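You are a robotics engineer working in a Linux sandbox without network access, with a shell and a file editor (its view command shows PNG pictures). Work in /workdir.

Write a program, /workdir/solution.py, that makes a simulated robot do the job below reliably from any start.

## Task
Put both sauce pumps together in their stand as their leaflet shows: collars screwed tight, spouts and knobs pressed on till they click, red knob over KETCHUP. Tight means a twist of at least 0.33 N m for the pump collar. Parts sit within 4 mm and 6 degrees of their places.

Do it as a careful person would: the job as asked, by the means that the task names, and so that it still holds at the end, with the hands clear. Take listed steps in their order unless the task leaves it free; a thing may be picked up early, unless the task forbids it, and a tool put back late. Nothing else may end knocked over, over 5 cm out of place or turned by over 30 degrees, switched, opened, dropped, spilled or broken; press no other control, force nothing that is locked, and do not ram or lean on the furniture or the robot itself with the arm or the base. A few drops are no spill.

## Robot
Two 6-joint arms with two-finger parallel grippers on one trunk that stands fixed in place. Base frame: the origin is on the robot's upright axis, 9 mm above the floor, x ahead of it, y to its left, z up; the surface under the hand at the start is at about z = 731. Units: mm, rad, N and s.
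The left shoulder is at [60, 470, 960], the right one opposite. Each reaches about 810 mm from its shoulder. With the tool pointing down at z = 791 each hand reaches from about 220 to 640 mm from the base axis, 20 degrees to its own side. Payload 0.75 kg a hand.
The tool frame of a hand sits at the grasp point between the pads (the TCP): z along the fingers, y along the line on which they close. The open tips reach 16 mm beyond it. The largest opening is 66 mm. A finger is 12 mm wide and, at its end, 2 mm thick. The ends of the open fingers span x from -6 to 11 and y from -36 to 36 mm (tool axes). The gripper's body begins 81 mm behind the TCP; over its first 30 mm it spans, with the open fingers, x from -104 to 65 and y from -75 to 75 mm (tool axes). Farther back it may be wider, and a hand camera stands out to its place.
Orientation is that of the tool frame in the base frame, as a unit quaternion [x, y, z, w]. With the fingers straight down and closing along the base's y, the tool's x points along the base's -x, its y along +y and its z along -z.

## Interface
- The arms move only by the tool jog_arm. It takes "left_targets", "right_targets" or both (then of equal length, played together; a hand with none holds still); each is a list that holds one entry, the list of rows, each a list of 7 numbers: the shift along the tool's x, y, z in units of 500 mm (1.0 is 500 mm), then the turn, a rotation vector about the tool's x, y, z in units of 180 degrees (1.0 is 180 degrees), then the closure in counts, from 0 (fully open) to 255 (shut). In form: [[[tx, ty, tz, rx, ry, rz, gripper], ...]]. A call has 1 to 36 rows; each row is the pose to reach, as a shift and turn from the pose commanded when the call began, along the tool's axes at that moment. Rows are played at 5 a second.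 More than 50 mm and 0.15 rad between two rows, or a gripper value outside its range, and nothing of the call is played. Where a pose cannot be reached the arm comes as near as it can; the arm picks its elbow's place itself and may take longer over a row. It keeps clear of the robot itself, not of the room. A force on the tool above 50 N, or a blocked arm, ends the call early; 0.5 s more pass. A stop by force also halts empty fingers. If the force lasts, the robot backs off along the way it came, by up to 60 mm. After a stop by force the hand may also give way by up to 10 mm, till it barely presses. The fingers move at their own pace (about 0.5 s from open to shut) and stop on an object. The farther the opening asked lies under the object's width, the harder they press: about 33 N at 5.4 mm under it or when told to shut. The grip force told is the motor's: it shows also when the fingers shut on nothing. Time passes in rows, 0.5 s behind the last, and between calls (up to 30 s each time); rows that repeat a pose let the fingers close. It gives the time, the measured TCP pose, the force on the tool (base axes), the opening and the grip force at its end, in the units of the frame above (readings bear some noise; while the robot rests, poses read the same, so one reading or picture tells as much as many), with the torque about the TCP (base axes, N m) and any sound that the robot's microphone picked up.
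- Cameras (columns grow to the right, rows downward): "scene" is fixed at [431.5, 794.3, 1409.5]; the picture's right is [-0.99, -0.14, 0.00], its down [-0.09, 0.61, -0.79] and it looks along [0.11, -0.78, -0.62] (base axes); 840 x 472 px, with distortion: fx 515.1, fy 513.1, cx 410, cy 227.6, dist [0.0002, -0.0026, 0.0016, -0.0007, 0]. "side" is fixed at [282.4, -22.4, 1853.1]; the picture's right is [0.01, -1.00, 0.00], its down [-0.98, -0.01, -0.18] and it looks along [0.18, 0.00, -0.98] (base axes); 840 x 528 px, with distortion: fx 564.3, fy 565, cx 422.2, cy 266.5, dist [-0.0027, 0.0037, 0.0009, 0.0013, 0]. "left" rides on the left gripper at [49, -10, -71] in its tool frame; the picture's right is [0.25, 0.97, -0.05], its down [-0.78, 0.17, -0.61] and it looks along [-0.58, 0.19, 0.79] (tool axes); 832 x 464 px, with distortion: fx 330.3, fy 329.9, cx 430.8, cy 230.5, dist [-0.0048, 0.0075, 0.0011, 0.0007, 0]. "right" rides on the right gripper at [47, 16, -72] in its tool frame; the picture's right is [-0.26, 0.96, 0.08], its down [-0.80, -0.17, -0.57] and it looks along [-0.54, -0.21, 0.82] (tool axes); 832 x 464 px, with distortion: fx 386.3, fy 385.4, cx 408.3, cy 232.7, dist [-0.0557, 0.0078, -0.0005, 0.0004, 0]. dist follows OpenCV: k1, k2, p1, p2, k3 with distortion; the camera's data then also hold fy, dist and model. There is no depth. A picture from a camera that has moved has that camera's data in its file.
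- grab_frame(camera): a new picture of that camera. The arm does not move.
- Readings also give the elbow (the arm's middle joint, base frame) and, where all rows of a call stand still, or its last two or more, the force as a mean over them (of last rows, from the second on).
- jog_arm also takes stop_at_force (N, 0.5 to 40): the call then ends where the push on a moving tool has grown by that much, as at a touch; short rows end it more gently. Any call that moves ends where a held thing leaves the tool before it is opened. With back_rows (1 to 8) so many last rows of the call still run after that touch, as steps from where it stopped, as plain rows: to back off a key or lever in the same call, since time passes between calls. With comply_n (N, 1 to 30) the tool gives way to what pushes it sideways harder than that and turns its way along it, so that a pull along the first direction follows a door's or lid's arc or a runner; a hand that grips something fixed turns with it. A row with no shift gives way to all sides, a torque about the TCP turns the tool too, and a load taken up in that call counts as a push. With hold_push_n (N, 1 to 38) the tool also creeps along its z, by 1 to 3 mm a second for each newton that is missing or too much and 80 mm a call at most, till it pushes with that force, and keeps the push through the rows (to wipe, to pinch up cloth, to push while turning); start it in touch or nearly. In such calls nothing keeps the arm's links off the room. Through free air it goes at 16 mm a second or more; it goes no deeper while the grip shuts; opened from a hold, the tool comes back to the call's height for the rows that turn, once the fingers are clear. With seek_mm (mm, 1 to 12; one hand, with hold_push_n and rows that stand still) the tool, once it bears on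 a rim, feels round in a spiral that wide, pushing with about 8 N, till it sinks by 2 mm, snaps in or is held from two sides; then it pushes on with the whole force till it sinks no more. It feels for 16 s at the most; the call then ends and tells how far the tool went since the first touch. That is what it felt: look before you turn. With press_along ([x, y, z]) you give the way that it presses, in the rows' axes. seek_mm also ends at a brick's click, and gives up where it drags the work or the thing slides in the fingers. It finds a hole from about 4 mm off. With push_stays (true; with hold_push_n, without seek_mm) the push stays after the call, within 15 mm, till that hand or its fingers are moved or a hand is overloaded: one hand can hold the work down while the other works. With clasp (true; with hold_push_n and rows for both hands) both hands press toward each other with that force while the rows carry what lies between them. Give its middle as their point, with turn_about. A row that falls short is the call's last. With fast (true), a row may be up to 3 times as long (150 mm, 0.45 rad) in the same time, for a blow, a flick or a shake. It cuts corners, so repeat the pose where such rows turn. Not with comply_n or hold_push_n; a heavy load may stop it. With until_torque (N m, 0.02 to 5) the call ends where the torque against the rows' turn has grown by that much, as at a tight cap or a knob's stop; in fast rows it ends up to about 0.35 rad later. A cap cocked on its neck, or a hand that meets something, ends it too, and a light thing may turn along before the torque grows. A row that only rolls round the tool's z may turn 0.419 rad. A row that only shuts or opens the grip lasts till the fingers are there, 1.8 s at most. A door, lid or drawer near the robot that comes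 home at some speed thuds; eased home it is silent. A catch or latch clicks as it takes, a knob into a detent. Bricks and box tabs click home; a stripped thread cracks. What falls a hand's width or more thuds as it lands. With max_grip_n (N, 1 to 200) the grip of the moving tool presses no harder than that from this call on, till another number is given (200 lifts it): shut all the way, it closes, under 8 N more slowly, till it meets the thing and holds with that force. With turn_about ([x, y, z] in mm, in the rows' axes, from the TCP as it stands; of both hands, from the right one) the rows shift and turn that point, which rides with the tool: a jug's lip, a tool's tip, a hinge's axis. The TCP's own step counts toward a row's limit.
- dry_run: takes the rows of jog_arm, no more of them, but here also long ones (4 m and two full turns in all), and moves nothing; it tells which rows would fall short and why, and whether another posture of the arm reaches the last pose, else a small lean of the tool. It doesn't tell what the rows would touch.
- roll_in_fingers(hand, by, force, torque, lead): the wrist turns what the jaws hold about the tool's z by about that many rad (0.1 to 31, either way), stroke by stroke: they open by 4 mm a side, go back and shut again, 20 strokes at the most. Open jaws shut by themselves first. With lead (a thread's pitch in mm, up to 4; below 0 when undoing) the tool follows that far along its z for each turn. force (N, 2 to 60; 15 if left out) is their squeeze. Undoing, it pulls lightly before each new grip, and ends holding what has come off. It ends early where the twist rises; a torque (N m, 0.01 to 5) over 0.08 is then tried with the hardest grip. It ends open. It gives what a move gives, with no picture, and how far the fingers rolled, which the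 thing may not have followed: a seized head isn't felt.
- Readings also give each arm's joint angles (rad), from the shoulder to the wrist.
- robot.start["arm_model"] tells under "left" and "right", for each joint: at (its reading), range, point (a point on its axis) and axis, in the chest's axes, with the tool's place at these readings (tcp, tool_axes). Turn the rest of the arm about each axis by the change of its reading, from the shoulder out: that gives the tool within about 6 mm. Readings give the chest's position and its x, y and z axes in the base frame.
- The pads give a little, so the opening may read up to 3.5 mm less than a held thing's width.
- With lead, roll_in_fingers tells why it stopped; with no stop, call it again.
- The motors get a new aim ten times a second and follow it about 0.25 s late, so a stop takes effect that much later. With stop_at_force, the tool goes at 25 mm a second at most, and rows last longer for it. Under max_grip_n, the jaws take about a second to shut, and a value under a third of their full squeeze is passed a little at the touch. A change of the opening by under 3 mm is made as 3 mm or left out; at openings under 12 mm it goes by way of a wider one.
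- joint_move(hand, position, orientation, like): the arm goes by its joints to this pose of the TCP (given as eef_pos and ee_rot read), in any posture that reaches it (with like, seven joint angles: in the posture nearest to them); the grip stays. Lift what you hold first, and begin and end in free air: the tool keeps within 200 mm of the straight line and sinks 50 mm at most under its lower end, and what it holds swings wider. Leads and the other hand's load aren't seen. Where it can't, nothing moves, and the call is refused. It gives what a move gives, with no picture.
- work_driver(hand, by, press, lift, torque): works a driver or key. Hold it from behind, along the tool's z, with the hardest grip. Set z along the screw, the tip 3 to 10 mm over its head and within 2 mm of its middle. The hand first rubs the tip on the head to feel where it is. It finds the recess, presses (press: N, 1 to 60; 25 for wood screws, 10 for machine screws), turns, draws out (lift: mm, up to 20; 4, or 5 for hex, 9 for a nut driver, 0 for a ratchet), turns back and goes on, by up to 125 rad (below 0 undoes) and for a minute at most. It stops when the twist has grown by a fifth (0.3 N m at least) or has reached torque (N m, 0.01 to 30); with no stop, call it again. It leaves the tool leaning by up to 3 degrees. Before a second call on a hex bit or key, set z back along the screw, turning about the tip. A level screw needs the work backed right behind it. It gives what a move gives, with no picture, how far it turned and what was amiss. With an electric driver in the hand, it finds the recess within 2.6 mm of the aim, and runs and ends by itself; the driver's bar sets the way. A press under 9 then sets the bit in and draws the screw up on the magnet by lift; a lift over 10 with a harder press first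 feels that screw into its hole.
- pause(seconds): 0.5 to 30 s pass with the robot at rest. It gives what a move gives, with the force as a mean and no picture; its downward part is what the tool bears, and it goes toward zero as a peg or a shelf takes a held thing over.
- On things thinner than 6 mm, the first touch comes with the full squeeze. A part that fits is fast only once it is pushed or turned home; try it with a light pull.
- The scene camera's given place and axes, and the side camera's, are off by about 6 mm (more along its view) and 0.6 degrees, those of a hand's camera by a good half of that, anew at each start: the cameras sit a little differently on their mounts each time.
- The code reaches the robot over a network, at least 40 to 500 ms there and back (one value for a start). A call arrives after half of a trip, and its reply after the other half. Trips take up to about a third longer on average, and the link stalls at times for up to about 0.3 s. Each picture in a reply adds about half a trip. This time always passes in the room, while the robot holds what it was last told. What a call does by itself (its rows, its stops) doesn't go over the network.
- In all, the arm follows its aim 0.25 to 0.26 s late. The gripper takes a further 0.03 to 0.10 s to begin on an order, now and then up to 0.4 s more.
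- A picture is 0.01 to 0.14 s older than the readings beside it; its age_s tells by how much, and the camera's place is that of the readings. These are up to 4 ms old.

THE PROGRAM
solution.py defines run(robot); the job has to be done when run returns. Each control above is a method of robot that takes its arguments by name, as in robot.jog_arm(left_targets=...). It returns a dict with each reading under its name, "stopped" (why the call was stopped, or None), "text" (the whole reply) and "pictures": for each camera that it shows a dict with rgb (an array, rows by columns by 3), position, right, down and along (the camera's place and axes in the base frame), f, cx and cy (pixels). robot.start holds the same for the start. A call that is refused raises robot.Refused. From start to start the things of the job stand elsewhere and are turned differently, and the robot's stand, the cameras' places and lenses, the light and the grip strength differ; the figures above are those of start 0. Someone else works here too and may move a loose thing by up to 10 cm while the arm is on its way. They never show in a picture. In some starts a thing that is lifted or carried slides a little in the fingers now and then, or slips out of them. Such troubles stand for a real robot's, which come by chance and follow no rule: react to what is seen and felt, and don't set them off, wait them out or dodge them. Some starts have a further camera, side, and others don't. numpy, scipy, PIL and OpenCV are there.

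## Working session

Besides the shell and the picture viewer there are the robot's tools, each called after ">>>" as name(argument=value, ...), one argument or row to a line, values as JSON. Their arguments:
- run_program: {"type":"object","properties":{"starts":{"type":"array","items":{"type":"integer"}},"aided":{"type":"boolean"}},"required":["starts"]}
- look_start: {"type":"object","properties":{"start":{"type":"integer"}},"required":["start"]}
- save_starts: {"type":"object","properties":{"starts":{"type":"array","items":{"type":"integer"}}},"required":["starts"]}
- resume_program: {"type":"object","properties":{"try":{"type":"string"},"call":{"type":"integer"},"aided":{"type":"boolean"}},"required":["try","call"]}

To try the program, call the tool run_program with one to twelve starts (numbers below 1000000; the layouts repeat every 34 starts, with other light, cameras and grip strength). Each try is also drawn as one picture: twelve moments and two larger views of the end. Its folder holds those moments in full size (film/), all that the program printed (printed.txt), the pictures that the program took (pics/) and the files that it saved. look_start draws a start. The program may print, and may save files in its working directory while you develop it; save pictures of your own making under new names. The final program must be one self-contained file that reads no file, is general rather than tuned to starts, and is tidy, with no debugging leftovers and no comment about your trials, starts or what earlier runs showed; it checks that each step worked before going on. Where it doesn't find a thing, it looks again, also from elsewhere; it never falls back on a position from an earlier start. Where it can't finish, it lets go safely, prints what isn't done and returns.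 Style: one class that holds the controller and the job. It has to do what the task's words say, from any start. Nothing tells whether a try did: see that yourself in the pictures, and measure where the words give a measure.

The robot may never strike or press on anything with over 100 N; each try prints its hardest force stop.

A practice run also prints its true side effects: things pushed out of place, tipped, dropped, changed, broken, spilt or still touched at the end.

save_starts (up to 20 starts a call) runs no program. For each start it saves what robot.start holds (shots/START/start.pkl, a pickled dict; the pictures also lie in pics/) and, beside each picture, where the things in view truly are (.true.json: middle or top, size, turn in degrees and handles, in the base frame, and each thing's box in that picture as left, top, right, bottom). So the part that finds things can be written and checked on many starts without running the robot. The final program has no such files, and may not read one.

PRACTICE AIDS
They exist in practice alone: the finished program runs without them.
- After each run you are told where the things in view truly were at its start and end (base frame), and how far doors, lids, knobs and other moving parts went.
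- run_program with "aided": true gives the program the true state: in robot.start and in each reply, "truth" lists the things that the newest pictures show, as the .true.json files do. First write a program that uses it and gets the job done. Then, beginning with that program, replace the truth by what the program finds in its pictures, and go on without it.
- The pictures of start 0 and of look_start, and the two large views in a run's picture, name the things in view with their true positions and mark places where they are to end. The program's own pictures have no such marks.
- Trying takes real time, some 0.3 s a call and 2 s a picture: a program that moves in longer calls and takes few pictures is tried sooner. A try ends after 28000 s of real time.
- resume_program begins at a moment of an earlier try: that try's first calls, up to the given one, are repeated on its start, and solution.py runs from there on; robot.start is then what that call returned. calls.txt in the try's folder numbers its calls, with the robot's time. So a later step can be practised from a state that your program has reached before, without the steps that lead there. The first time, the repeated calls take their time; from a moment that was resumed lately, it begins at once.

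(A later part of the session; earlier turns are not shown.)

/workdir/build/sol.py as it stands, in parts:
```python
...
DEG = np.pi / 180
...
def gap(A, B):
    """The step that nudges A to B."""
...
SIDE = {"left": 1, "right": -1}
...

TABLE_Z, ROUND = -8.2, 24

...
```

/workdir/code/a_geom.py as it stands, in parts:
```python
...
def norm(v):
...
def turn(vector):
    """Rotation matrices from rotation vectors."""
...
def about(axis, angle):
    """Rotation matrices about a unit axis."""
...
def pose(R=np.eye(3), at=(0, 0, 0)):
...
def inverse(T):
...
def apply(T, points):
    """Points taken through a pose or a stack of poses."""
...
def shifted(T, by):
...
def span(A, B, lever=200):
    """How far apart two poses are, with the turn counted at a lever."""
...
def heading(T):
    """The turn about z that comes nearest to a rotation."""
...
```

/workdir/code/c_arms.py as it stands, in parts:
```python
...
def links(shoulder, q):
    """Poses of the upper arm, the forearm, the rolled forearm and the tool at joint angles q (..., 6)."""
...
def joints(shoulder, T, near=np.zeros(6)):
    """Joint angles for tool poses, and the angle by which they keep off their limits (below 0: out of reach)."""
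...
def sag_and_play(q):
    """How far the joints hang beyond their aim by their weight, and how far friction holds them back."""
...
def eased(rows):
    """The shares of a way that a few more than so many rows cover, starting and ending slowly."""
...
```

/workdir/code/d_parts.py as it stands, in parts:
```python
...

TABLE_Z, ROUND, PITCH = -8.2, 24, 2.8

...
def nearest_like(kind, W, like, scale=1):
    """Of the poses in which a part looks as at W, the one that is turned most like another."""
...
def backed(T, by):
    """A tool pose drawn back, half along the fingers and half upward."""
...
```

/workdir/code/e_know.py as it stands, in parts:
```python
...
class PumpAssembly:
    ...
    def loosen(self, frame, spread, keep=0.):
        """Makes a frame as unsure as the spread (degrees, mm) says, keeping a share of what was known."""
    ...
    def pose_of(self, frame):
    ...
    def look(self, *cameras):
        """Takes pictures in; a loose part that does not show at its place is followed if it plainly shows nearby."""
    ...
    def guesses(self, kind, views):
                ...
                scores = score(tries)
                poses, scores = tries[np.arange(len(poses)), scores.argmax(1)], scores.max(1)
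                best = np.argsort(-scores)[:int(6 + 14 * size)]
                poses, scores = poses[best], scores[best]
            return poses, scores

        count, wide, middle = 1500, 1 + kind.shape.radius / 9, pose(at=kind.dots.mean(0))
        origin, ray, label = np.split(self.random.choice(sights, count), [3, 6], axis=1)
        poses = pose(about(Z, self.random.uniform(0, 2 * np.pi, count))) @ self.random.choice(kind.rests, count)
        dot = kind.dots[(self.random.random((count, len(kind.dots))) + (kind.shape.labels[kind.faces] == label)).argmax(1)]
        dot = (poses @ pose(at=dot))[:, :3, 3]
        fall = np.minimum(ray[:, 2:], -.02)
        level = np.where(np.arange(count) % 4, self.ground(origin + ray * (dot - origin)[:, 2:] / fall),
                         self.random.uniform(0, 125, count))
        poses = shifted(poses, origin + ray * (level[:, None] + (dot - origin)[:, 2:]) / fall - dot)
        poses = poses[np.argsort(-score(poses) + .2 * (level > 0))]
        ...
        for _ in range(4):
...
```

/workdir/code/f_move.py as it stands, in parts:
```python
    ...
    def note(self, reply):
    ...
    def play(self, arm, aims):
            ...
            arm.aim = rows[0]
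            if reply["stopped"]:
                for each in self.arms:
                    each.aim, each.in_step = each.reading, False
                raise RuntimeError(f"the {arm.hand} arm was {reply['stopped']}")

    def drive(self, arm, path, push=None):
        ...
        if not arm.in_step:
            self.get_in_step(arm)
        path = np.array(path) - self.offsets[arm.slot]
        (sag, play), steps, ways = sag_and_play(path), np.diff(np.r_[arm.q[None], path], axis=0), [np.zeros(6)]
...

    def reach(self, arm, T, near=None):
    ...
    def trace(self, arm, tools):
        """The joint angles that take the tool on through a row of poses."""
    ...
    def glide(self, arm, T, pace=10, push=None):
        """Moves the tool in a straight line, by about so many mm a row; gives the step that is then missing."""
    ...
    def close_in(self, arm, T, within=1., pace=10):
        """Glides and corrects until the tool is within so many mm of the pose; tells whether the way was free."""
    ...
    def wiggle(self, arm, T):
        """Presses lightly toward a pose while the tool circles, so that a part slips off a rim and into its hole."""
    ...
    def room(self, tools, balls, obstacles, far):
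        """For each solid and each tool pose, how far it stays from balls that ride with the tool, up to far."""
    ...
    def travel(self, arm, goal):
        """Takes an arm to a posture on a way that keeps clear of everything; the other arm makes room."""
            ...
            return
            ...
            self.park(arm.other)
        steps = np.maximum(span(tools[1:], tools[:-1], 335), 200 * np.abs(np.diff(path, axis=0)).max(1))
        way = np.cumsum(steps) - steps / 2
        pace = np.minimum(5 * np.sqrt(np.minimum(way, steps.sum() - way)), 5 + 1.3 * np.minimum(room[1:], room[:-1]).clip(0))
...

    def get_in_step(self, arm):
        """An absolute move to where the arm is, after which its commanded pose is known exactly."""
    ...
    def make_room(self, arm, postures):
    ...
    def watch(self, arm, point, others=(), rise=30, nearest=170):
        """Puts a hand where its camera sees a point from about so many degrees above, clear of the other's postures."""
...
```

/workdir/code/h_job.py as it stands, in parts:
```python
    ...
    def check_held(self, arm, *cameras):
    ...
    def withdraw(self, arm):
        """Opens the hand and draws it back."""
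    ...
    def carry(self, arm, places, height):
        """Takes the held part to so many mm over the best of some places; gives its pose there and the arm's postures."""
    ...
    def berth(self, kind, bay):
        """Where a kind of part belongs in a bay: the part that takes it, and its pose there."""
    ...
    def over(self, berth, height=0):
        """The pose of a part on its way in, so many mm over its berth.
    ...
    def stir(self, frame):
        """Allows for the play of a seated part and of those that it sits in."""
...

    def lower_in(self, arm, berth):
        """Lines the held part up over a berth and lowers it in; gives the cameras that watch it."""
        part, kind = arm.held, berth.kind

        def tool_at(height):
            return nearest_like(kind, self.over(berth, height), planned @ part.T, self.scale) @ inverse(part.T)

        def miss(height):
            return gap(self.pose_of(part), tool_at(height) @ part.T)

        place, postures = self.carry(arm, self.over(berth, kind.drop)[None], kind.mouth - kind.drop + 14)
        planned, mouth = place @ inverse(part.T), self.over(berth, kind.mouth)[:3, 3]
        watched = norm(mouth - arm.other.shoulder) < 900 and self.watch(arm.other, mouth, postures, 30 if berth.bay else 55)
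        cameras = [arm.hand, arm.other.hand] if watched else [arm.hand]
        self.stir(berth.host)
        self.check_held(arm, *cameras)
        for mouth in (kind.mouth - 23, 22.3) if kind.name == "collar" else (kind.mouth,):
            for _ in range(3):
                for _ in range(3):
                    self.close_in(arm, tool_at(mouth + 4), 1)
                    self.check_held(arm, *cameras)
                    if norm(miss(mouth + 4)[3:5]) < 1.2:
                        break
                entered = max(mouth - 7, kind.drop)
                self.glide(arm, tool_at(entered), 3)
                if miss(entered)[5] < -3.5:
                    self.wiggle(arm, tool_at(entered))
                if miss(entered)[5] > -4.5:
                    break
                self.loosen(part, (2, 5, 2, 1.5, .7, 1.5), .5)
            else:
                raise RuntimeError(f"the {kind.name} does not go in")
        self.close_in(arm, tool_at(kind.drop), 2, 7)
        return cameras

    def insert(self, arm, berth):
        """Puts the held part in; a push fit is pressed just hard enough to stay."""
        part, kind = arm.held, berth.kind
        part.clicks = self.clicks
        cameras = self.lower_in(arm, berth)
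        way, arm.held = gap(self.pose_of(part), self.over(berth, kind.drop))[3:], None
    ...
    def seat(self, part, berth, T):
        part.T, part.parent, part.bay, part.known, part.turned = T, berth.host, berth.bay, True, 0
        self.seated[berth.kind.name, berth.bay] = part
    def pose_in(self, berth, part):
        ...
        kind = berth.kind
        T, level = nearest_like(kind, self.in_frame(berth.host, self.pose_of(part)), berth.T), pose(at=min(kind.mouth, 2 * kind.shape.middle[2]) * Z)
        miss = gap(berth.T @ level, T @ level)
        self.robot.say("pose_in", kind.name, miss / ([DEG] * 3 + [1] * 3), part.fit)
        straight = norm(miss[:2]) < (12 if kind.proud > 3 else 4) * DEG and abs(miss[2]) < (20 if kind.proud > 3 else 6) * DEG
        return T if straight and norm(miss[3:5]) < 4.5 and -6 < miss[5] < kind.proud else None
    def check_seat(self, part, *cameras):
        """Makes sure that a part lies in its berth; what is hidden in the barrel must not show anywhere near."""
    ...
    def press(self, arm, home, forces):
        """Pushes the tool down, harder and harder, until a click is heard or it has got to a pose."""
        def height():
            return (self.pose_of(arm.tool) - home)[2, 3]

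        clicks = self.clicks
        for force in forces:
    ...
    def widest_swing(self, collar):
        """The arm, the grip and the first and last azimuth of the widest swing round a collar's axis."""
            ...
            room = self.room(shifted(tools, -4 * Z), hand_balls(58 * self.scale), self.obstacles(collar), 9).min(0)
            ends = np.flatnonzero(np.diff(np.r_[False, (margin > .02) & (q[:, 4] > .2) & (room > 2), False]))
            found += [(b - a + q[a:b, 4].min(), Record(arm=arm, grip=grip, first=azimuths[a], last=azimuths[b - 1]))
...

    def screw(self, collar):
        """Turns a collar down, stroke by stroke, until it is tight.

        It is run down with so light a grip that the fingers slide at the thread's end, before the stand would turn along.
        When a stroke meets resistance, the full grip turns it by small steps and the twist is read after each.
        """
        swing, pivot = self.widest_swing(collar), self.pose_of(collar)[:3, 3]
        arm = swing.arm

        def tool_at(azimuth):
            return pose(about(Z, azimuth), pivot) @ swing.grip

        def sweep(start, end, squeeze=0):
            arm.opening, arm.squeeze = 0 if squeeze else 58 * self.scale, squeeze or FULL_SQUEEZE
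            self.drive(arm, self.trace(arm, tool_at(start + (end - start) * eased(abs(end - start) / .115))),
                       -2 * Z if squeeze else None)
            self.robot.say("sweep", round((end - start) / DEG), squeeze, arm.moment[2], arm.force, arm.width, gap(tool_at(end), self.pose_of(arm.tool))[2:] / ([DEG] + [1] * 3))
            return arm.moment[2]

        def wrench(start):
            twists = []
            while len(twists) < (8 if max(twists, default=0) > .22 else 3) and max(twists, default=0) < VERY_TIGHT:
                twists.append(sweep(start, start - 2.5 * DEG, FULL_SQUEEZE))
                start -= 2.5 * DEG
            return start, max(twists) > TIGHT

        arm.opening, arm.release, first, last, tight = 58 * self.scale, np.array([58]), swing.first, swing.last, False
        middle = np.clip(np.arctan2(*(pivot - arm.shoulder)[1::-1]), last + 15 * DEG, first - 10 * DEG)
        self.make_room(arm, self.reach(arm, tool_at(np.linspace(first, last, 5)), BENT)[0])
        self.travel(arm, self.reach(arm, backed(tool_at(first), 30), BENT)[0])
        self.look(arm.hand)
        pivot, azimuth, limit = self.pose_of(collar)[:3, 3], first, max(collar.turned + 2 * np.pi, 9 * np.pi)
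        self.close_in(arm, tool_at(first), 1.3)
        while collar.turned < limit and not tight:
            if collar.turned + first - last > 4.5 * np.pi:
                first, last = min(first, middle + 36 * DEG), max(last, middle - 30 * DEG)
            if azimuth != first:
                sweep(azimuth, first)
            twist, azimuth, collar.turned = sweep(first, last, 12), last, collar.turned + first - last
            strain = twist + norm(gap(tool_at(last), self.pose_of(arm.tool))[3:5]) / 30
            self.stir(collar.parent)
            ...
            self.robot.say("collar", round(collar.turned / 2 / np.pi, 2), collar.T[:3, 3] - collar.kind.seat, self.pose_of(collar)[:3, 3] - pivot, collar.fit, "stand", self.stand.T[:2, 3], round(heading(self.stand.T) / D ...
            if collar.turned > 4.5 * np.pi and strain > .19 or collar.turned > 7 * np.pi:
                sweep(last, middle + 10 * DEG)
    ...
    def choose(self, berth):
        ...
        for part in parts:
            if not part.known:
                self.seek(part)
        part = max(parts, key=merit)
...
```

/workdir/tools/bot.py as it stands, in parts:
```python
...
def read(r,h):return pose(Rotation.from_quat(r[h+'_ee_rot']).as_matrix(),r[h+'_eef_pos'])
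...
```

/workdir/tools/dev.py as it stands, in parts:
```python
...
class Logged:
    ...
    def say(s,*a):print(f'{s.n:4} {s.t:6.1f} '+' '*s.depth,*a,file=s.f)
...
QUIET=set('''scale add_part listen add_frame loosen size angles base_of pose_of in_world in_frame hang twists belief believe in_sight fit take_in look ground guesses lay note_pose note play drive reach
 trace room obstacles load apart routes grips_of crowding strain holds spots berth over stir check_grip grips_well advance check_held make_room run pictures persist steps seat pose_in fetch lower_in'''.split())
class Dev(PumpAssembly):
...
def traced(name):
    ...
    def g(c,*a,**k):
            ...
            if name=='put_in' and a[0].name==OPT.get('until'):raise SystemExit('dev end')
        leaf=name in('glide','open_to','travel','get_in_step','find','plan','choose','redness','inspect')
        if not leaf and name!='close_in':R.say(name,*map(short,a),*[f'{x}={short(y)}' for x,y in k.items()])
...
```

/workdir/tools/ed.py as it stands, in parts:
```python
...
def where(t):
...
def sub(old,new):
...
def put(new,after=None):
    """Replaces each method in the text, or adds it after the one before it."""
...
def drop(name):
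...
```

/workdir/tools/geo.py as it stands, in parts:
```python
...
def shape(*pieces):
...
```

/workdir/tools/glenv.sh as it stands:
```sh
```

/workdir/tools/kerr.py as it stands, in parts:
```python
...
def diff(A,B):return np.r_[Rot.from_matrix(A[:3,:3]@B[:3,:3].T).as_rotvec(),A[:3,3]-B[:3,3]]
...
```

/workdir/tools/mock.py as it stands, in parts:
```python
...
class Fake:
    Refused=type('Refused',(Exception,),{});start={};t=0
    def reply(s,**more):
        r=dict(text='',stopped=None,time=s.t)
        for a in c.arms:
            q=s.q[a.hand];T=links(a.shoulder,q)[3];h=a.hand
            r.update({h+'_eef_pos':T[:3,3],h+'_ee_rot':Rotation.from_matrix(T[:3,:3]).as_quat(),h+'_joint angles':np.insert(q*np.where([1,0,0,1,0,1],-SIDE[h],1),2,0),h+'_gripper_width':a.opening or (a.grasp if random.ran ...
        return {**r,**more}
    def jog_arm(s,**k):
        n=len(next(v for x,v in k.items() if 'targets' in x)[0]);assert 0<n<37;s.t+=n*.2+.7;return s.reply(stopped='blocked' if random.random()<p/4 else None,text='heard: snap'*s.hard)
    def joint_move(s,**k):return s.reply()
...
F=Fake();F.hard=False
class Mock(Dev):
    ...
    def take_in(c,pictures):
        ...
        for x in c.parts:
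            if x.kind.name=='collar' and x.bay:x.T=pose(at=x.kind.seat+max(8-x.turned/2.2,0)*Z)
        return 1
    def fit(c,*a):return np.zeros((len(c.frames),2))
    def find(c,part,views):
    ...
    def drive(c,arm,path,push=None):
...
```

```bash
cd /workdir && . tools/env.sh && python - <<'EOF'
from ed import *
sub('''            if reply["stopped"]:
                for each in self.arms:
                    each.aim, each.in_step = each.reading, False
                raise RuntimeError(f"the {arm.hand} arm was {reply['stopped']}")''','''            if reply["stopped"] or "out of reach" in reply["text"] or norm((arm.aim - arm.reading)[:3, 3]) > 60:
                for each in self.arms:
                    each.aim, each.in_step = each.reading, False
                raise RuntimeError(f"the {arm.hand} arm was {reply['stopped'] or 'left short of its aim'}")''')
sub("            self.get_in_step(arm)\n","            self.hop(arm, arm.q)\n")
sub('''        steps = np.maximum(span(tools[1:], tools[:-1], 335), 200 * np.abs(np.diff(path, axis=0)).max(1))
''','''        changes = np.diff(path, axis=0)
        stretched_wrist = (np.abs(path[1:, 4]) < .2) & (norm(changes[:, 3:]) > .003)
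        cuts = np.diff(stretched_wrist) | stretched_wrist[1:] & (norm(np.diff(changes, axis=0)) > .01)
        for leg in np.split(np.arange(len(changes)), np.flatnonzero(cuts) + 1):
            if stretched_wrist[leg[0]]:
                with contextlib.suppress(self.robot.Refused):
                    self.hop(arm, path[leg[-1] + 1] - self.offsets[arm.slot])
                    continue
            self.cruise(arm, path[leg[0]:leg[-1] + 2], room[leg[0]:leg[-1] + 2])

    def cruise(self, arm, path, room):
        """Drives along a path, slowly at its ends and where there is little room."""
        tools = links(arm.shoulder, path)[3]
        steps = np.maximum(span(tools[1:], tools[:-1], 335), 200 * np.abs(np.diff(path, axis=0)).max(1)) + 1e-6
''')
drop('get_in_step')
put('''    def hop(self, arm, q):
        """An absolute move by the joints: it passes a stretched wrist, and afterward the commanded pose is known exactly."""
        aim = links(arm.shoulder, q - sag_and_play(q)[0])[3]
        like = np.insert(q * np.where([1, 0, 0, 1, 0, 1], -SIDE[arm.hand], 1), 2, 0)
        self.note(self.robot.joint_move(hand=arm.hand, position=aim[:3, 3].tolist(), like=like.tolist(),
                                        orientation=Rotation.from_matrix(aim[:3, :3]).as_quat().tolist()))
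        arm.aim, arm.in_step = aim, span(aim, arm.reading) < 25
        if not arm.in_step:
            raise RuntimeError(f"the {arm.hand} arm was held up")
''',after='cruise')
put('''    def lower_in(self, arm, berth):
        """Lines the held part up over a berth and lowers it in; gives the cameras that watch it."""
        part, kind = arm.held, berth.kind

        def goal(height):
            return nearest_like(kind, self.over(berth, height), planned @ part.T, self.scale)

        def tool_at(height):
            return goal(height) @ inverse(part.T)

        def miss(height):
            return gap(self.pose_of(part), goal(height))[3:]

        def has_entered(height):
            self.loosen(part, (2, 4, 2, 1, .5, 1), .6)
            self.check_held(arm, *cameras)
            return apply(self.pose_of(part) - goal(height), kind.shape.V[kind.shape.V[:, 2] < 2])[:, 2].max() < 3.3

        def enter(mouth):
            for _ in range(3):
                self.close_in(arm, tool_at(mouth + 4), 1)
                self.check_held(arm, *cameras)
                if norm(miss(mouth + 4)[:2]) < 1.2:
                    break
            height = max(mouth - 7, kind.drop)
            self.glide(arm, tool_at(height), 3)
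            if miss(height)[2] > -3.5 and (kind.name == "ball" or has_entered(height)):
                return True
            self.wiggle(arm, shifted(self.pose_of(arm.tool), miss(height).clip(-5, 5)))
            return has_entered(height)

        place, postures = self.carry(arm, self.over(berth, kind.drop)[None], kind.mouth - kind.drop + 14)
        planned, point = place @ inverse(part.T), self.over(berth, kind.mouth)[:3, 3]
        watched = norm(point - arm.other.shoulder) < 900 and self.watch(arm.other, point, postures, 30 if berth.bay else 55)
        cameras = [arm.hand, arm.other.hand] if watched else [arm.hand]
        self.stir(berth.host)
        self.check_held(arm, *cameras)
        for mouth in (kind.mouth - 23, 22.3) if kind.name == "collar" else (kind.mouth,):
            if not any(enter(mouth) for _ in range(3)):
                raise RuntimeError(f"the {kind.name} does not go in")
        self.close_in(arm, tool_at(kind.drop), 2, 7)
        if norm(miss(kind.drop)[:2]) > 5:
            raise RuntimeError(f"the {kind.name} is pushed aside")
        return cameras
''')
sub('''pose(at=min(kind.mouth, 2 * kind.shape.middle[2]) * Z)
        miss = gap(berth.T @ level, T @ level)''','''pose(at=min(kind.mouth, 2 * kind.shape.middle[2]) * Z * (not kind.pushes))
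        miss = gap(berth.T @ level, T @ level)''')
sub("(12 if kind.proud > 3 else 4) * DEG","(16 if kind.proud > 3 else 4) * DEG")
sub('''        poses = pose(about(Z, self.random.uniform(0, 2 * np.pi, count))) @ self.random.choice(kind.rests, count)
''','''        poses = pose(about(Z, self.random.uniform(0, 2 * np.pi, count))) @ self.random.choice(kind.rests, count)
        poses[::8] = pose(turn(self.random.normal(0, .5, (len(poses[::8]), 3)))) @ poses[::8]
''')
sub('''        if not part.known:
            raise RuntimeError(f"the {berth.kind.name} is not to be seen")''','''        if not part.known or any(other.picks and not other.known for other in parts):
            raise RuntimeError(f"the {berth.kind.name} is not to be seen")''')
sub('''        while collar.turned < limit and not tight:
            if collar.turned + first - last > 4.5 * np.pi:
''','''        while collar.turned < limit and not tight:
            if height() < 2.2:
''')
sub('''        def sweep(start, end, squeeze=0):''','''        def height():
            return collar.T[2, 3] - collar.kind.seat[2]

        def sweep(start, end, squeeze=0):''')
sub('''            twist, azimuth, collar.turned = sweep(first, last, 12), last, collar.turned + first - last
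''','''            behind = height() - 10.5 + collar.turned / (2 * np.pi) * PITCH
            twist, azimuth, collar.turned = sweep(first, last, 12 if behind < 0 else 24), last, collar.turned + first - last
''')
sub("if collar.turned > 4.5 * np.pi and strain > .19 or collar.turned > 7 * np.pi:","if height() < 3 and (strain > .17 + .06 * height() or behind > -.5):")
sub("(q[:, 4] > .2) & (room > 2)","(q[:, 4] > .27) & (room > 2)")
EOF
sed -i "s/'get_in_step'/'hop'/g" tools/dev.py; grep -c "def lower_in" code/h_job.py; python tools/build.py && echo '{}' > dev.json && timeout 400 python tools/mock.py 018_20 .03 2>&1 | sort | uniq -c | tail; grep -c hop /tmp/mock_start20/trace.txt; cat /tmp/train11.log
```

```text
1
1794 lines 428563 bytes
      1 Not done: barrel, barrel, ball, ball, spring, spring, plunger, plunger, collar, collar, knob, knob, spout, spout
      2 Trouble: the jar has slid in the grip
     22 Trouble: the left arm was held up
      1 Trouble: the right arm was blocked
      1 calls 120 time 272
23
250 [0.9313 0.5925] 71
```

```bash
cd /workdir && . tools/env.sh && python - <<'EOF'
from ed import *
put('''    def screw(self, collar):
        """Turns a collar down, stroke by stroke, until it is tight.

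        It is run down with so light a grip that the fingers slide at the thread's end, before the stand would turn along.
        When it resists or sinks no more, the full grip turns it by small steps and the twist is read after each.
        """
        swing, pivot = self.widest_swing(collar), self.pose_of(collar)[:3, 3]
        arm, first, last = swing.arm, swing.first, swing.last

        def tool_at(azimuth):
            return pose(about(Z, azimuth), pivot) @ swing.grip

        def height():
            return collar.T[2, 3] - collar.kind.seat[2]

        def sweep(start, end, squeeze=0):
            arm.opening, arm.squeeze = 0 if squeeze else 58 * self.scale, squeeze or FULL_SQUEEZE
            self.drive(arm, self.trace(arm, tool_at(start + (end - start) * eased(abs(end - start) / .115))),
                       -2 * Z if squeeze else None)
            self.robot.say("sweep", round((end - start) / DEG), squeeze, arm.moment[2], arm.force, arm.width, gap(tool_at(end), self.pose_of(arm.tool))[2:] / ([DEG] + [1] * 3))
            return arm.moment[2]

        def wrench(start):
            twists = []
            while len(twists) < (8 if max(twists, default=0) > .22 else 3) and max(twists, default=0) < VERY_TIGHT:
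                twists.append(sweep(start, start - 2.5 * DEG, FULL_SQUEEZE))
                start -= 2.5 * DEG
            return start, max(twists) > TIGHT

        arm.opening, arm.release = 58 * self.scale, np.array([58])
        middle = np.clip(np.arctan2(*(pivot - arm.shoulder)[1::-1]), last + 15 * DEG, first - 10 * DEG)
        self.make_room(arm, self.reach(arm, tool_at(np.linspace(first, last, 5)), BENT)[0])
        self.travel(arm, self.reach(arm, backed(tool_at(middle), 30), BENT)[0])
        self.look(arm.hand)
        pivot, azimuth, turned, heights, stalled, tight = self.pose_of(collar)[:3, 3], middle, 0, {}, False, False
        self.close_in(arm, tool_at(middle), 1.3)
        while turned < 10 * np.pi and not tight:
            heights[turned] = height()
            if height() < 2.2:
                first, last = min(first, middle + 36 * DEG), max(last, middle - 30 * DEG)
            sweep(azimuth, first)
            twist, azimuth, turned = sweep(first, last, 24 if stalled else 12), last, turned + first - last
            strain = twist + norm(gap(tool_at(last), self.pose_of(arm.tool))[3:5]) / 30
            self.stir(collar.parent)
            self.loosen(collar, (1, 1, 0, .5, .5, 1.2))
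            self.look(arm.hand)
            pivot[2] = self.pose_of(collar)[2, 3]
            stalled = any(turned - then > 2.5 and was - height() < .45 for then, was in heights.items())
            self.robot.say("collar", round(turned / 2 / np.pi, 2), collar.T[:3, 3] - collar.kind.seat, self.pose_of(collar)[:3, 3] - pivot, collar.fit, "stand", self.stand.T[:2, 3], round(heading(self.stand.T) / DEG, 1))
            if height() < 3 and (stalled or strain > .17 + .06 * height()):
                sweep(last, middle + 10 * DEG)
                azimuth, tight = wrench(middle + 10 * DEG)
        self.withdraw(arm)
        self.loosen(self.stand, (0, 0, 2, 3, 3, 0), .5)
        self.loosen(collar, (1.5, 1.5, 0, .7, .7, 2))
        self.check_seat(collar, arm.hand)
        collar.home = tight and height() < 3
''')
sub("part.T, part.parent, part.bay, part.known, part.turned = T, berth.host, berth.bay, True, 0","part.T, part.parent, part.bay, part.known = T, berth.host, berth.bay, True")
sub("TABLE_Z, ROUND, PITCH = -8.2, 24, 2.8","TABLE_Z, ROUND = -8.2, 24")
s=open('tools/mock.py').read()
s=s.replace("    def fit(c,*a)","    def hop(c,arm,q):F.q[arm.hand]=q;return super().hop(arm,q)\n    def fit(c,*a)")
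s=s.replace("x.T=pose(at=x.kind.seat+max(8-x.turned/2.2,0)*Z)","x.turned=getattr(x,'turned',0)+1.3;x.T=pose(at=x.kind.seat+max(8-x.turned/2.2,0)*Z)")
open('tools/mock.py','w').write(s)
EOF
python tools/build.py && timeout 500 python tools/mock.py 018_20 .03 2>&1 | sort | uniq -c | tail; grep -c hop /tmp/mock_start20/trace.txt; cat /tmp/train11.log; cat tools/sumup.py
```

```text
1794 lines 428503 bytes
      1 Not done: lid, barrel, barrel, ball, ball, spring, spring, plunger, plunger, collar, collar, knob, knob, spout, spout
      1 The hands could not be taken clear.
      2 Trouble: the jar has slid in the grip
      1 Trouble: the left arm was blocked
     12 Trouble: the left arm was left short of its aim
      1 Trouble: the right arm was blocked
     10 Trouble: the right arm was left short of its aim
      1 calls 142 time 344
25
250 [0.9313 0.5925] 71
500 [1.0252 0.7245] 146
"""python tools/sumup.py RUN.. : calls and seconds per part, troubles"""
import sys,re,view
for run in sys.argv[1:]:
    L=[l for l in open(view.folder(run)+'/trace.txt')];marks=[];o=[]
    for l in L:
        w=l.split()
        if len(w)<3 or not w[0].isdigit():continue
        if w[2] in('put_in','screw','inspect'):marks.append([int(w[0]),float(w[1]),(w[3] if w[2]=='put_in' else w[2])[:4],[]])
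        elif marks and w[2]=='xx' and (not marks[-1][3] or marks[-1][3][-1][0]!=w[0]):marks[-1][3].append((w[0],re.sub(r"RuntimeError|the |[()'\"]",'',' '.join(w[4:]))[:50]))
        elif marks and w[2] in('set_down','seek'):marks[-1][2]+={'set_down':'*','seek':'?'}[w[2]]
        end=[int(w[0]),float(w[1])]
    print(run,f'[{end[0]} calls {end[1]:.0f}s]',' '.join(f"{a[2]}@{a[0]}"+''.join(f' <{n} {t}>' for n,t in a[3][:4])+(f' +{len(a[3])-4}' if len(a[3])>4 else '') for a in marks))
```

```bash
cd /workdir && . tools/env.sh && python - <<'EOF'
s=open('tools/mock.py').read()
s=s.replace("q=s.q[a.hand];T=links(a.shoulder,q)[3];h=a.hand","""q=s.q[a.hand];T=links(a.shoulder,q)[3];h=a.hand
            if h+'_targets' in k:
                v=np.array(k[h+'_targets'][0][-1]);A=a.aim@pose(turn(v[3:6]*np.pi),v[:3]*500)
                if norm((A-T)[:3,3])>40:T=A;q=joints(a.shoulder,A,a.q)[0]""").replace("def reply(s,**more)","def reply(s,k={},**more)").replace("return s.reply(stopped","return s.reply(k,stopped")
open('tools/mock.py','w').write(s)
s=open('tools/sumup.py').read()
s=s.replace("'screw','inspect')","'screw')").replace("in('set_down','seek'):marks[-1][2]+={'set_down':'*','seek':'?'}","in('set_down','seek','wiggle','REFUSED'):marks[-1][2]+={'set_down':'*','seek':'?','wiggle':'~','REFUSED':'R'}").replace("        end=[","        if 'thud' in l or 'crack' in l:marks[-1][3].append((w[0],'THUD'))\n        if w[2]=='real':real=w[3]\n        end=[").replace("{end[1]:.0f}s]","{end[1]:.0f}s {real}min]").replace("[:50]","[:38]")
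open('tools/sumup.py','w').write(s)
EOF
timeout 500 python tools/mock.py 018_20 .03 2>&1 | sort | uniq -c | tail;  python tools/sumup.py 019_4; echo '{"minutes":65,"patience":170}' > dev.json
```

```text
      1 Not done: barrel, barrel, ball, ball, spring, spring, plunger, plunger, collar, collar, knob, knob, spout, spout
      1 The hands could not be taken clear.
      2 Trouble: the jar has slid in the grip
     23 Trouble: the left arm was held up
      1 Trouble: the right arm was blocked
      1 calls 132 time 291
019_4 [395 calls 847s 20.6min] jar~@22 lid@59 barr@83 spri@106 plun@130 coll@154 scre@179 knob*@229 <247 knob has moved> spou**~*~@282 <339 spout has slid in grip> <342 spout has slid in grip>
```

```bash
cd /workdir && . tools/env.sh && grep -m1 -B8 -A3 "held up" /tmp/mock_start20/trace.txt | cut -c1-160; grep -n "def span" -A4 code/a_geom.py
```

```text
 106  282.3    open_to left 0.00 -> 33.79047479484342
 107  284.2    glide left [575.1  81.9 879.5] t60 a-12 err [ 0.  0. -0.] [-0. -0.  0.] F [0. 0. 0.] Mz 0.0 w 33.79047479484342
 107  284.2   insert left barrel#1
 107  284.2    carry left arr(1, 4, 4) 92
 107  284.2     park right
 107  284.2       cruise right arr(85, 6) arr(85,)
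 108  288.6      travel right [ 357.6 -439.8 1093. ] t23 a6 err [-0. -0.  0.] 
 108  288.6      cruise left arr(30, 6) arr(30,)
 110  291.3       xx hop RuntimeError('the left arm was held up')
 110  291.3      xx travel RuntimeError('the left arm was held up')
 110  291.3     xx carry RuntimeError('the left arm was held up')
 110  291.3    xx insert RuntimeError('the left arm was held up')
107:def span(A, B, lever=200):
108-    """How far apart two poses are, with the turn counted at a lever."""
109-    step = gap(A, B)
110-    return np.maximum(lever * norm(step[..., :3]), norm(step[..., 3:]))
111-
```

```bash
cd /workdir && . tools/env.sh && python - <<'EOF'
from ed import *
sub("aim, span(aim, arm.reading) < 25","aim, span(links(arm.shoulder, q)[3], arm.reading) < 30")
sub('norm((arm.aim - arm.reading)[:3, 3]) > 60','norm((arm.aim - arm.reading)[:3, 3]) > 80')
EOF
sed -i "s/ trace room obstacles/ cruise trace room obstacles/" tools/dev.py; python tools/build.py; timeout 500 python tools/mock.py 018_20 .03 2>&1 | sort | uniq -c | tail; grep -c " hop " /tmp/mock_start20/trace.txt;  grep -c " travel " /tmp/mock_start20/trace.txt
```

```text
1794 lines 428525 bytes
      1 Both pumps are put together.
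      2 Trouble: the jar has slid in the grip
      1 Trouble: the left arm was blocked
      4 Trouble: the right arm was blocked
      1 Trouble: the way to the ball is blocked
      1 calls 445 time 1209
17
102
```

>>> run_program(
  starts=[74,86,69,78],
  aided=true,
)

```text
start 74: the program ran to its end; ended at 1850 s after 978 calls; force stops 0; side effects: none; picture: runs/020_start74/film.png
truly, at the start (base frame, mm): drip pan middle [424.0, 214.0, 766.0], turned 90.0 degrees; drip grate middle [436.0, -268.0, 767.0], turned 77.0 degrees; pump barrel middle [545.0, 140.0, 806.0], turned 100.0 degrees; valve ball middle [410.0, 27.0, 767.0], turned 162.0 degrees; pump spring middle [559.0, 247.0, 784.0], turned -17.0 degrees; pump plunger middle [544.0, 204.0, 795.0], turned 65.0 degrees; sauce jar middle [631.0, 181.0, 805.0], turned 167.0 degrees; pump lid middle [638.0, 308.0, 772.0], turned -97.0 degrees; pump barrel middle [550.0, -204.0, 806.0], turned 112.0 degrees; valve ball middle [468.0, -417.0, 767.0], turned 115.0 degrees; pump spring middle [518.0, -342.0, 784.0], turned 156.0 degrees; pump plunger middle [563.0, -291.0, 795.0], turned 161.0 degrees; sauce jar middle [636.0, -216.0, 805.0], turned -3.0 degrees; pump lid middle [644.0, -376.0, 772.0], turned 83.0 degrees; pump collar middle [484.0, 149.0, 772.0], turned -149.0 degrees; pump spout middle [520.0, 336.0, 787.0], turned -89.0 degrees
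truly, at the end (base frame, mm): drip pan middle [475.0, -34.0, 774.0], turned 91.0 degrees; drip grate middle [475.0, -35.0, 779.0], turned 91.0 degrees; sauce jar middle [564.0, 23.0, 812.0], turned 91.0 degrees; pump lid middle [563.0, 24.0, 864.0], turned -89.0 degrees; pump plunger middle [585.0, -86.0, 885.0], turned -154.0 degrees; sauce jar middle [567.0, -85.0, 812.0], turned 89.0 degrees; pump lid middle [567.0, -86.0, 864.0], turned -91.0 degrees; pump collar middle [581.0, 24.0, 877.0], turned -72.0 degrees; pump spout middle [504.0, 24.0, 890.0], turned -90.0 degrees; red pump knob middle [581.0, 25.0, 922.0], turned -10.0 degrees; pump collar middle [584.0, -87.0, 877.0], turned -173.0 degrees; pump spout middle [506.0, -84.0, 889.0], turned -95.0 degrees; yellow pump knob middle [585.0, -84.0, 922.0], turned 78.0 degrees; pump stand middle [536.0, -32.0, 801.0], turned -89.0 degrees; green parts board middle [547.0, -32.0, 767.0], turned -89.0 degrees; sauce pump leaflet middle [818.0, 197.0, 883.0], turned -89.0 degrees
Trouble: the spout has slid in the grip
Trouble: the spout has slid in the grip
Trouble: the spout has slid in the grip
Trouble: the spout has slid in the grip
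Trouble: the spout has slid in the grip
Trouble: the spout has slid in the grip
Trouble: the spout is not in its place
Trouble: the spout is not to be seen
Trouble: the spout is not to be seen
Trouble: the spout is not to be seen
Trouble: the spout is not to be seen
Trouble: the spout is not to be seen
Trouble: the spout is not to be seen
Trouble: the spout is not to be seen
dev limit
calls 978 time 1849 cpu 179 seated 19

start 86: the program ran to its end; ended at 824 s after 523 calls; force stops 0; side effects: none; picture: runs/020_start86/film.png
truly, at the start (base frame, mm): drip pan middle [419.0, 215.0, 753.0], turned 90.0 degrees; drip grate middle [454.0, -286.0, 754.0], turned 93.0 degrees; pump barrel middle [405.0, 50.0, 792.0], turned 167.0 degrees; valve ball middle [557.0, 274.0, 754.0], turned -92.0 degrees; pump spring middle [580.0, -222.0, 770.0], turned 112.0 degrees; pump plunger middle [575.0, 152.0, 782.0], turned -77.0 degrees; sauce jar middle [648.0, 191.0, 791.0], turned 103.0 degrees; pump lid middle [626.0, 305.0, 758.0], turned 23.0 degrees; pump barrel middle [406.0, -46.0, 792.0], turned 161.0 degrees; valve ball middle [519.0, -269.0, 754.0], turned -118.0 degrees; pump spring middle [576.0, -410.0, 770.0], turned 117.0 degrees; pump plunger middle [531.0, 292.0, 782.0], turned -95.0 degrees; sauce jar middle [666.0, -192.0, 791.0], turned 112.0 degrees; pump lid middle [677.0, -327.0, 758.0], turned -106.0 degrees; pump collar middle [497.0, 143.0, 759.0], turned 26.0 degrees; pump spout middle [494.0, 339.0, 753.0], turned -122.0 degrees
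truly, at the end (base frame, mm): drip pan middle [486.0, -26.0, 761.0], turned 93.0 degrees; drip grate middle [485.0, -26.0, 766.0], turned 94.0 degrees; pump barrel middle [579.0, 184.0, 792.0], turned -29.0 degrees; pump plunger middle [599.0, 202.0, 754.0], turned -139.0 degrees; sauce jar middle [574.0, 34.0, 799.0], turned 93.0 degrees; pump lid middle [583.0, 166.0, 768.0], turned -167.0 degrees; pump barrel middle [597.0, -73.0, 825.0], turned 127.0 degrees; pump plunger middle [573.0, 14.0, 766.0], turned 69.0 degrees; sauce jar middle [580.0, -73.0, 799.0], turned 94.0 degrees; pump lid middle [579.0, -74.0, 850.0], turned -86.0 degrees; pump collar middle [496.0, 145.0, 759.0], turned 28.0 degrees; pump spout middle [494.0, 339.0, 753.0], turned -123.0 degrees; red pump knob middle [469.0, -411.0, 761.0], turned -49.0 degrees; pump collar middle [513.0, -195.0, 759.0], turned 39.0 degrees; pump spout middle [559.0, -387.0, 774.0], turned -86.0 degrees; yellow pump knob middle [486.0, 250.0, 761.0], turned 22.0 degrees
Trouble: the left arm was stopped in row 13 (left hand): the held thing left the tool; th
Trouble: the pan has moved
Trouble: the plunger is pushed aside
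Trouble: the plunger is pushed aside
Trouble: the plunger is pushed aside
Trouble: the plunger is pushed aside
Trouble: the plunger is not in its place
dev limit
calls 523 time 824 cpu 94 seated 12

start 69: the program ran to its end; ended at 1040 s after 657 calls; force stops 0; side effects: none; picture: runs/020_start69/film.png
truly, at the start (base frame, mm): drip pan middle [426.0, 138.0, 765.0], turned -110.0 degrees; drip grate middle [450.0, -305.0, 766.0], turned 89.0 degrees; pump barrel middle [525.0, 214.0, 804.0], turned -126.0 degrees; valve ball middle [538.0, 289.0, 766.0], turned -65.0 degrees; pump spring middle [504.0, 297.0, 782.0], turned -37.0 degrees; pump plunger middle [446.0, -10.0, 793.0], turned -144.0 degrees; sauce jar middle [669.0, 130.0, 802.0], turned -78.0 degrees; pump lid middle [672.0, 336.0, 770.0], turned 158.0 degrees; pump barrel middle [437.0, -101.0, 804.0], turned -172.0 degrees; valve ball middle [566.0, -261.0, 766.0], turned 109.0 degrees; pump spring middle [570.0, -436.0, 782.0], turned -150.0 degrees; pump plunger middle [434.0, -164.0, 793.0], turned 129.0 degrees; sauce jar middle [657.0, -243.0, 802.0], turned -22.0 degrees; pump lid middle [642.0, -369.0, 770.0], turned -28.0 degrees; pump collar middle [544.0, 144.0, 771.0], turned -114.0 degrees; pump spout middle [446.0, 327.0, 760.0], turned 18.0 degrees
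truly, at the end (base frame, mm): drip pan middle [501.0, -51.0, 773.0], turned -91.0 degrees; drip grate middle [501.0, -50.0, 777.0], turned -90.0 degrees; pump barrel middle [601.0, -22.0, 843.0], turned -116.0 degrees; valve ball middle [601.0, -23.0, 811.0], turned -83.0 degrees; pump spring middle [601.0, -22.0, 829.0], turned -2.0 degrees; pump plunger middle [367.0, -280.0, 784.0], turned -92.0 degrees; sauce jar middle [591.0, 0.0, 810.0], turned -92.0 degrees; pump lid middle [585.0, -13.0, 867.0], turned -118.0 degrees; pump barrel middle [607.0, -106.0, 836.0], turned 159.0 degrees; valve ball middle [607.0, -106.0, 804.0], turned -100.0 degrees; pump spring middle [608.0, -106.0, 822.0], turned -99.0 degrees; pump plunger middle [341.0, -147.0, 784.0], turned 177.0 degrees; sauce jar middle [590.0, -106.0, 810.0], turned 90.0 degrees; pump lid middle [591.0, -107.0, 860.0], turned -90.0 degrees; pump collar middle [544.0, 144.0, 771.0], turned -114.0 degrees; pump spout middle [446.0, 327.0, 760.0], turned 18.0 degrees
Trouble: the grate has slid in the grip
Trouble: the grate has slid in the grip
Trouble: the spring is not in its place
Trouble: the plunger does not go in
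Trouble: the plunger does not go in
Trouble: the plunger does not go in
Trouble: the plunger is pushed aside
dev limit
calls 656 time 1039 cpu 93 seated 12

start 78: the program ran to its end; ended at 836 s after 474 calls; force stops 0; side effects: none; picture: runs/020_start78/film.png
truly, at the start (base frame, mm): drip pan middle [467.0, 265.0, 762.0], turned 88.0 degrees; drip grate middle [436.0, -100.0, 758.0], turned -98.0 degrees; pump barrel middle [551.0, 242.0, 801.0], turned -124.0 degrees; valve ball middle [608.0, 151.0, 763.0], turned -49.0 degrees; pump spring middle [442.0, 43.0, 779.0], turned -5.0 degrees; pump plunger middle [634.0, 387.0, 791.0], turned 148.0 degrees; sauce jar middle [673.0, 186.0, 800.0], turned 107.0 degrees; pump lid middle [662.0, 314.0, 767.0], turned 97.0 degrees; pump barrel middle [484.0, -212.0, 801.0], turned 33.0 degrees; valve ball middle [496.0, -133.0, 763.0], turned -90.0 degrees; pump spring middle [441.0, -342.0, 779.0], turned 94.0 degrees; pump plunger middle [580.0, -201.0, 791.0], turned 9.0 degrees; sauce jar middle [684.0, -183.0, 800.0], turned 104.0 degrees; pump lid middle [681.0, -305.0, 767.0], turned -99.0 degrees; pump collar middle [541.0, 175.0, 768.0], turned 154.0 degrees; pump spout middle [455.0, 379.0, 759.0], turned -59.0 degrees
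truly, at the end (base frame, mm): drip pan middle [518.0, -2.0, 770.0], turned 90.0 degrees; drip grate middle [516.0, -2.0, 775.0], turned -90.0 degrees; pump barrel middle [626.0, 52.0, 834.0], turned -175.0 degrees; valve ball middle [342.0, 7.0, 754.0], turned -66.0 degrees; pump spring middle [441.0, 43.0, 779.0], turned -5.0 degrees; pump plunger middle [634.0, 387.0, 791.0], turned 148.0 degrees; sauce jar middle [608.0, 52.0, 807.0], turned 90.0 degrees; pump lid middle [609.0, 52.0, 858.0], turned -90.0 degrees; pump barrel middle [622.0, -54.0, 834.0], turned -21.0 degrees; valve ball middle [622.0, -54.0, 802.0], turned -137.0 degrees; pump spring middle [441.0, -342.0, 779.0], turned 94.0 degrees; pump plunger middle [580.0, -201.0, 791.0], turned 9.0 degrees; sauce jar middle [606.0, -54.0, 807.0], turned 90.0 degrees; pump lid middle [606.0, -54.0, 858.0], turned -90.0 degrees; pump collar middle [541.0, 175.0, 768.0], turned 154.0 degrees; pump spout middle [455.0, 379.0, 759.0], turned -59.0 degrees
Trouble: the jar has moved
Trouble: the jar cannot be reached
Trouble: the right arm was stopped in row 5 (right hand): the held thing left the tool; t
Trouble: the way to the lid is blocked
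Trouble: the ball has moved
Trouble: the ball is not to be seen
Trouble: the ball has slid in the grip
Trouble: the ball has slid in the grip
Trouble: the ball has slid in the grip
Trouble: the way to the ball is blocked
Trouble: the ball cannot be reached
Trouble: the way to the ball is blocked
Trouble: the ball cannot be reached
Trouble: the way to the ball is blocked
Trouble: the ball cannot be reached
Trouble: the ball is not to be seen
Trouble: the ball is not to be seen
Trouble: the ball is not to be seen
Trouble: the ball is not to be seen
Trouble: the ball is not to be seen
dev limit
calls 474 time 836 cpu 100 seated 9
```

```bash
cd /workdir && . tools/env.sh; python tools/sumup.py 020_74 020_86 020_69 020_78; tail -n2 /tmp/train11.log /tmp/train12.log
```

```text
020_74 [978 calls 1849s 51.4min] pan@22 grat@45 jar@69 jar@98 lid@124 lid*@147 barr@186 barr@211 ball@235 <254 THUD> ball@257 <279 THUD> spri~@282 spri~@312 plun@339 plun~@367 coll@397 scre@429 coll@479 scre@513 knob~@563 knob@608 spou**@652 <680 spout has slid in grip> <692 spout has slid in grip> <728 spout has slid in grip> <739 spout has slid in grip> +1 spou????????@807 <815 spout has slid in grip> <832 spout is not in its place> <852 spout is not to be seen> <872 spout is not to be seen> +5
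020_86 [523 calls 824s 15.8min] pan?@22 <37 left arm was stopped in row 13 left ha> <48 pan has moved> grat@72 jar@97 jar~@126 lid@151 lid@181 barr@205 barr@230 ball@254 <276 THUD> ball@279 <298 THUD> spri~@301 spri~@327 plun~~~~*~*?@352 <388 plunger is pushed aside> <413 plunger is pushed aside> <464 plunger is pushed aside> <478 plunger is pushed aside> +1
020_69 [656 calls 1039s 19.4min] pan~~@22 grat*@77 <95 grate has slid in grip> <100 grate has slid in grip> jar~@131 jar@170 lid*@198 lid@245 barrR@282 <294 Refusedit found no way there; nothing > barr@316 ball@343 ball@381 spri@404 spri~@433 <459 spring is not in its place> plun~~~~~~*~~~~*@485 <524 plunger does not go in> <574 plunger does not go in> <626 plunger does not go in> <645 plunger is pushed aside>
020_78 [474 calls 836s 12.8min] pan@22 grat@47 jar?@72 <75 jar has moved> jar@110 lid?@138 <150 right arm was stopped in row 5 right h> lid*@182 <185 way to lid is blocked> barr@224 barr@249 ball?@274 ball??*????????@303 <305 ball has moved> <325 ball is not to be seen> <337 ball has slid in grip> <341 ball has slid in grip> +9
==> /tmp/train11.log <==
17956 [0.7838 0.5006] 3648
18456 [0.7558 0.516 ] 3739

==> /tmp/train12.log <==
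18041 [0.7638 0.5119] 1966
18543 [0.7574 0.511 ] 2060
```

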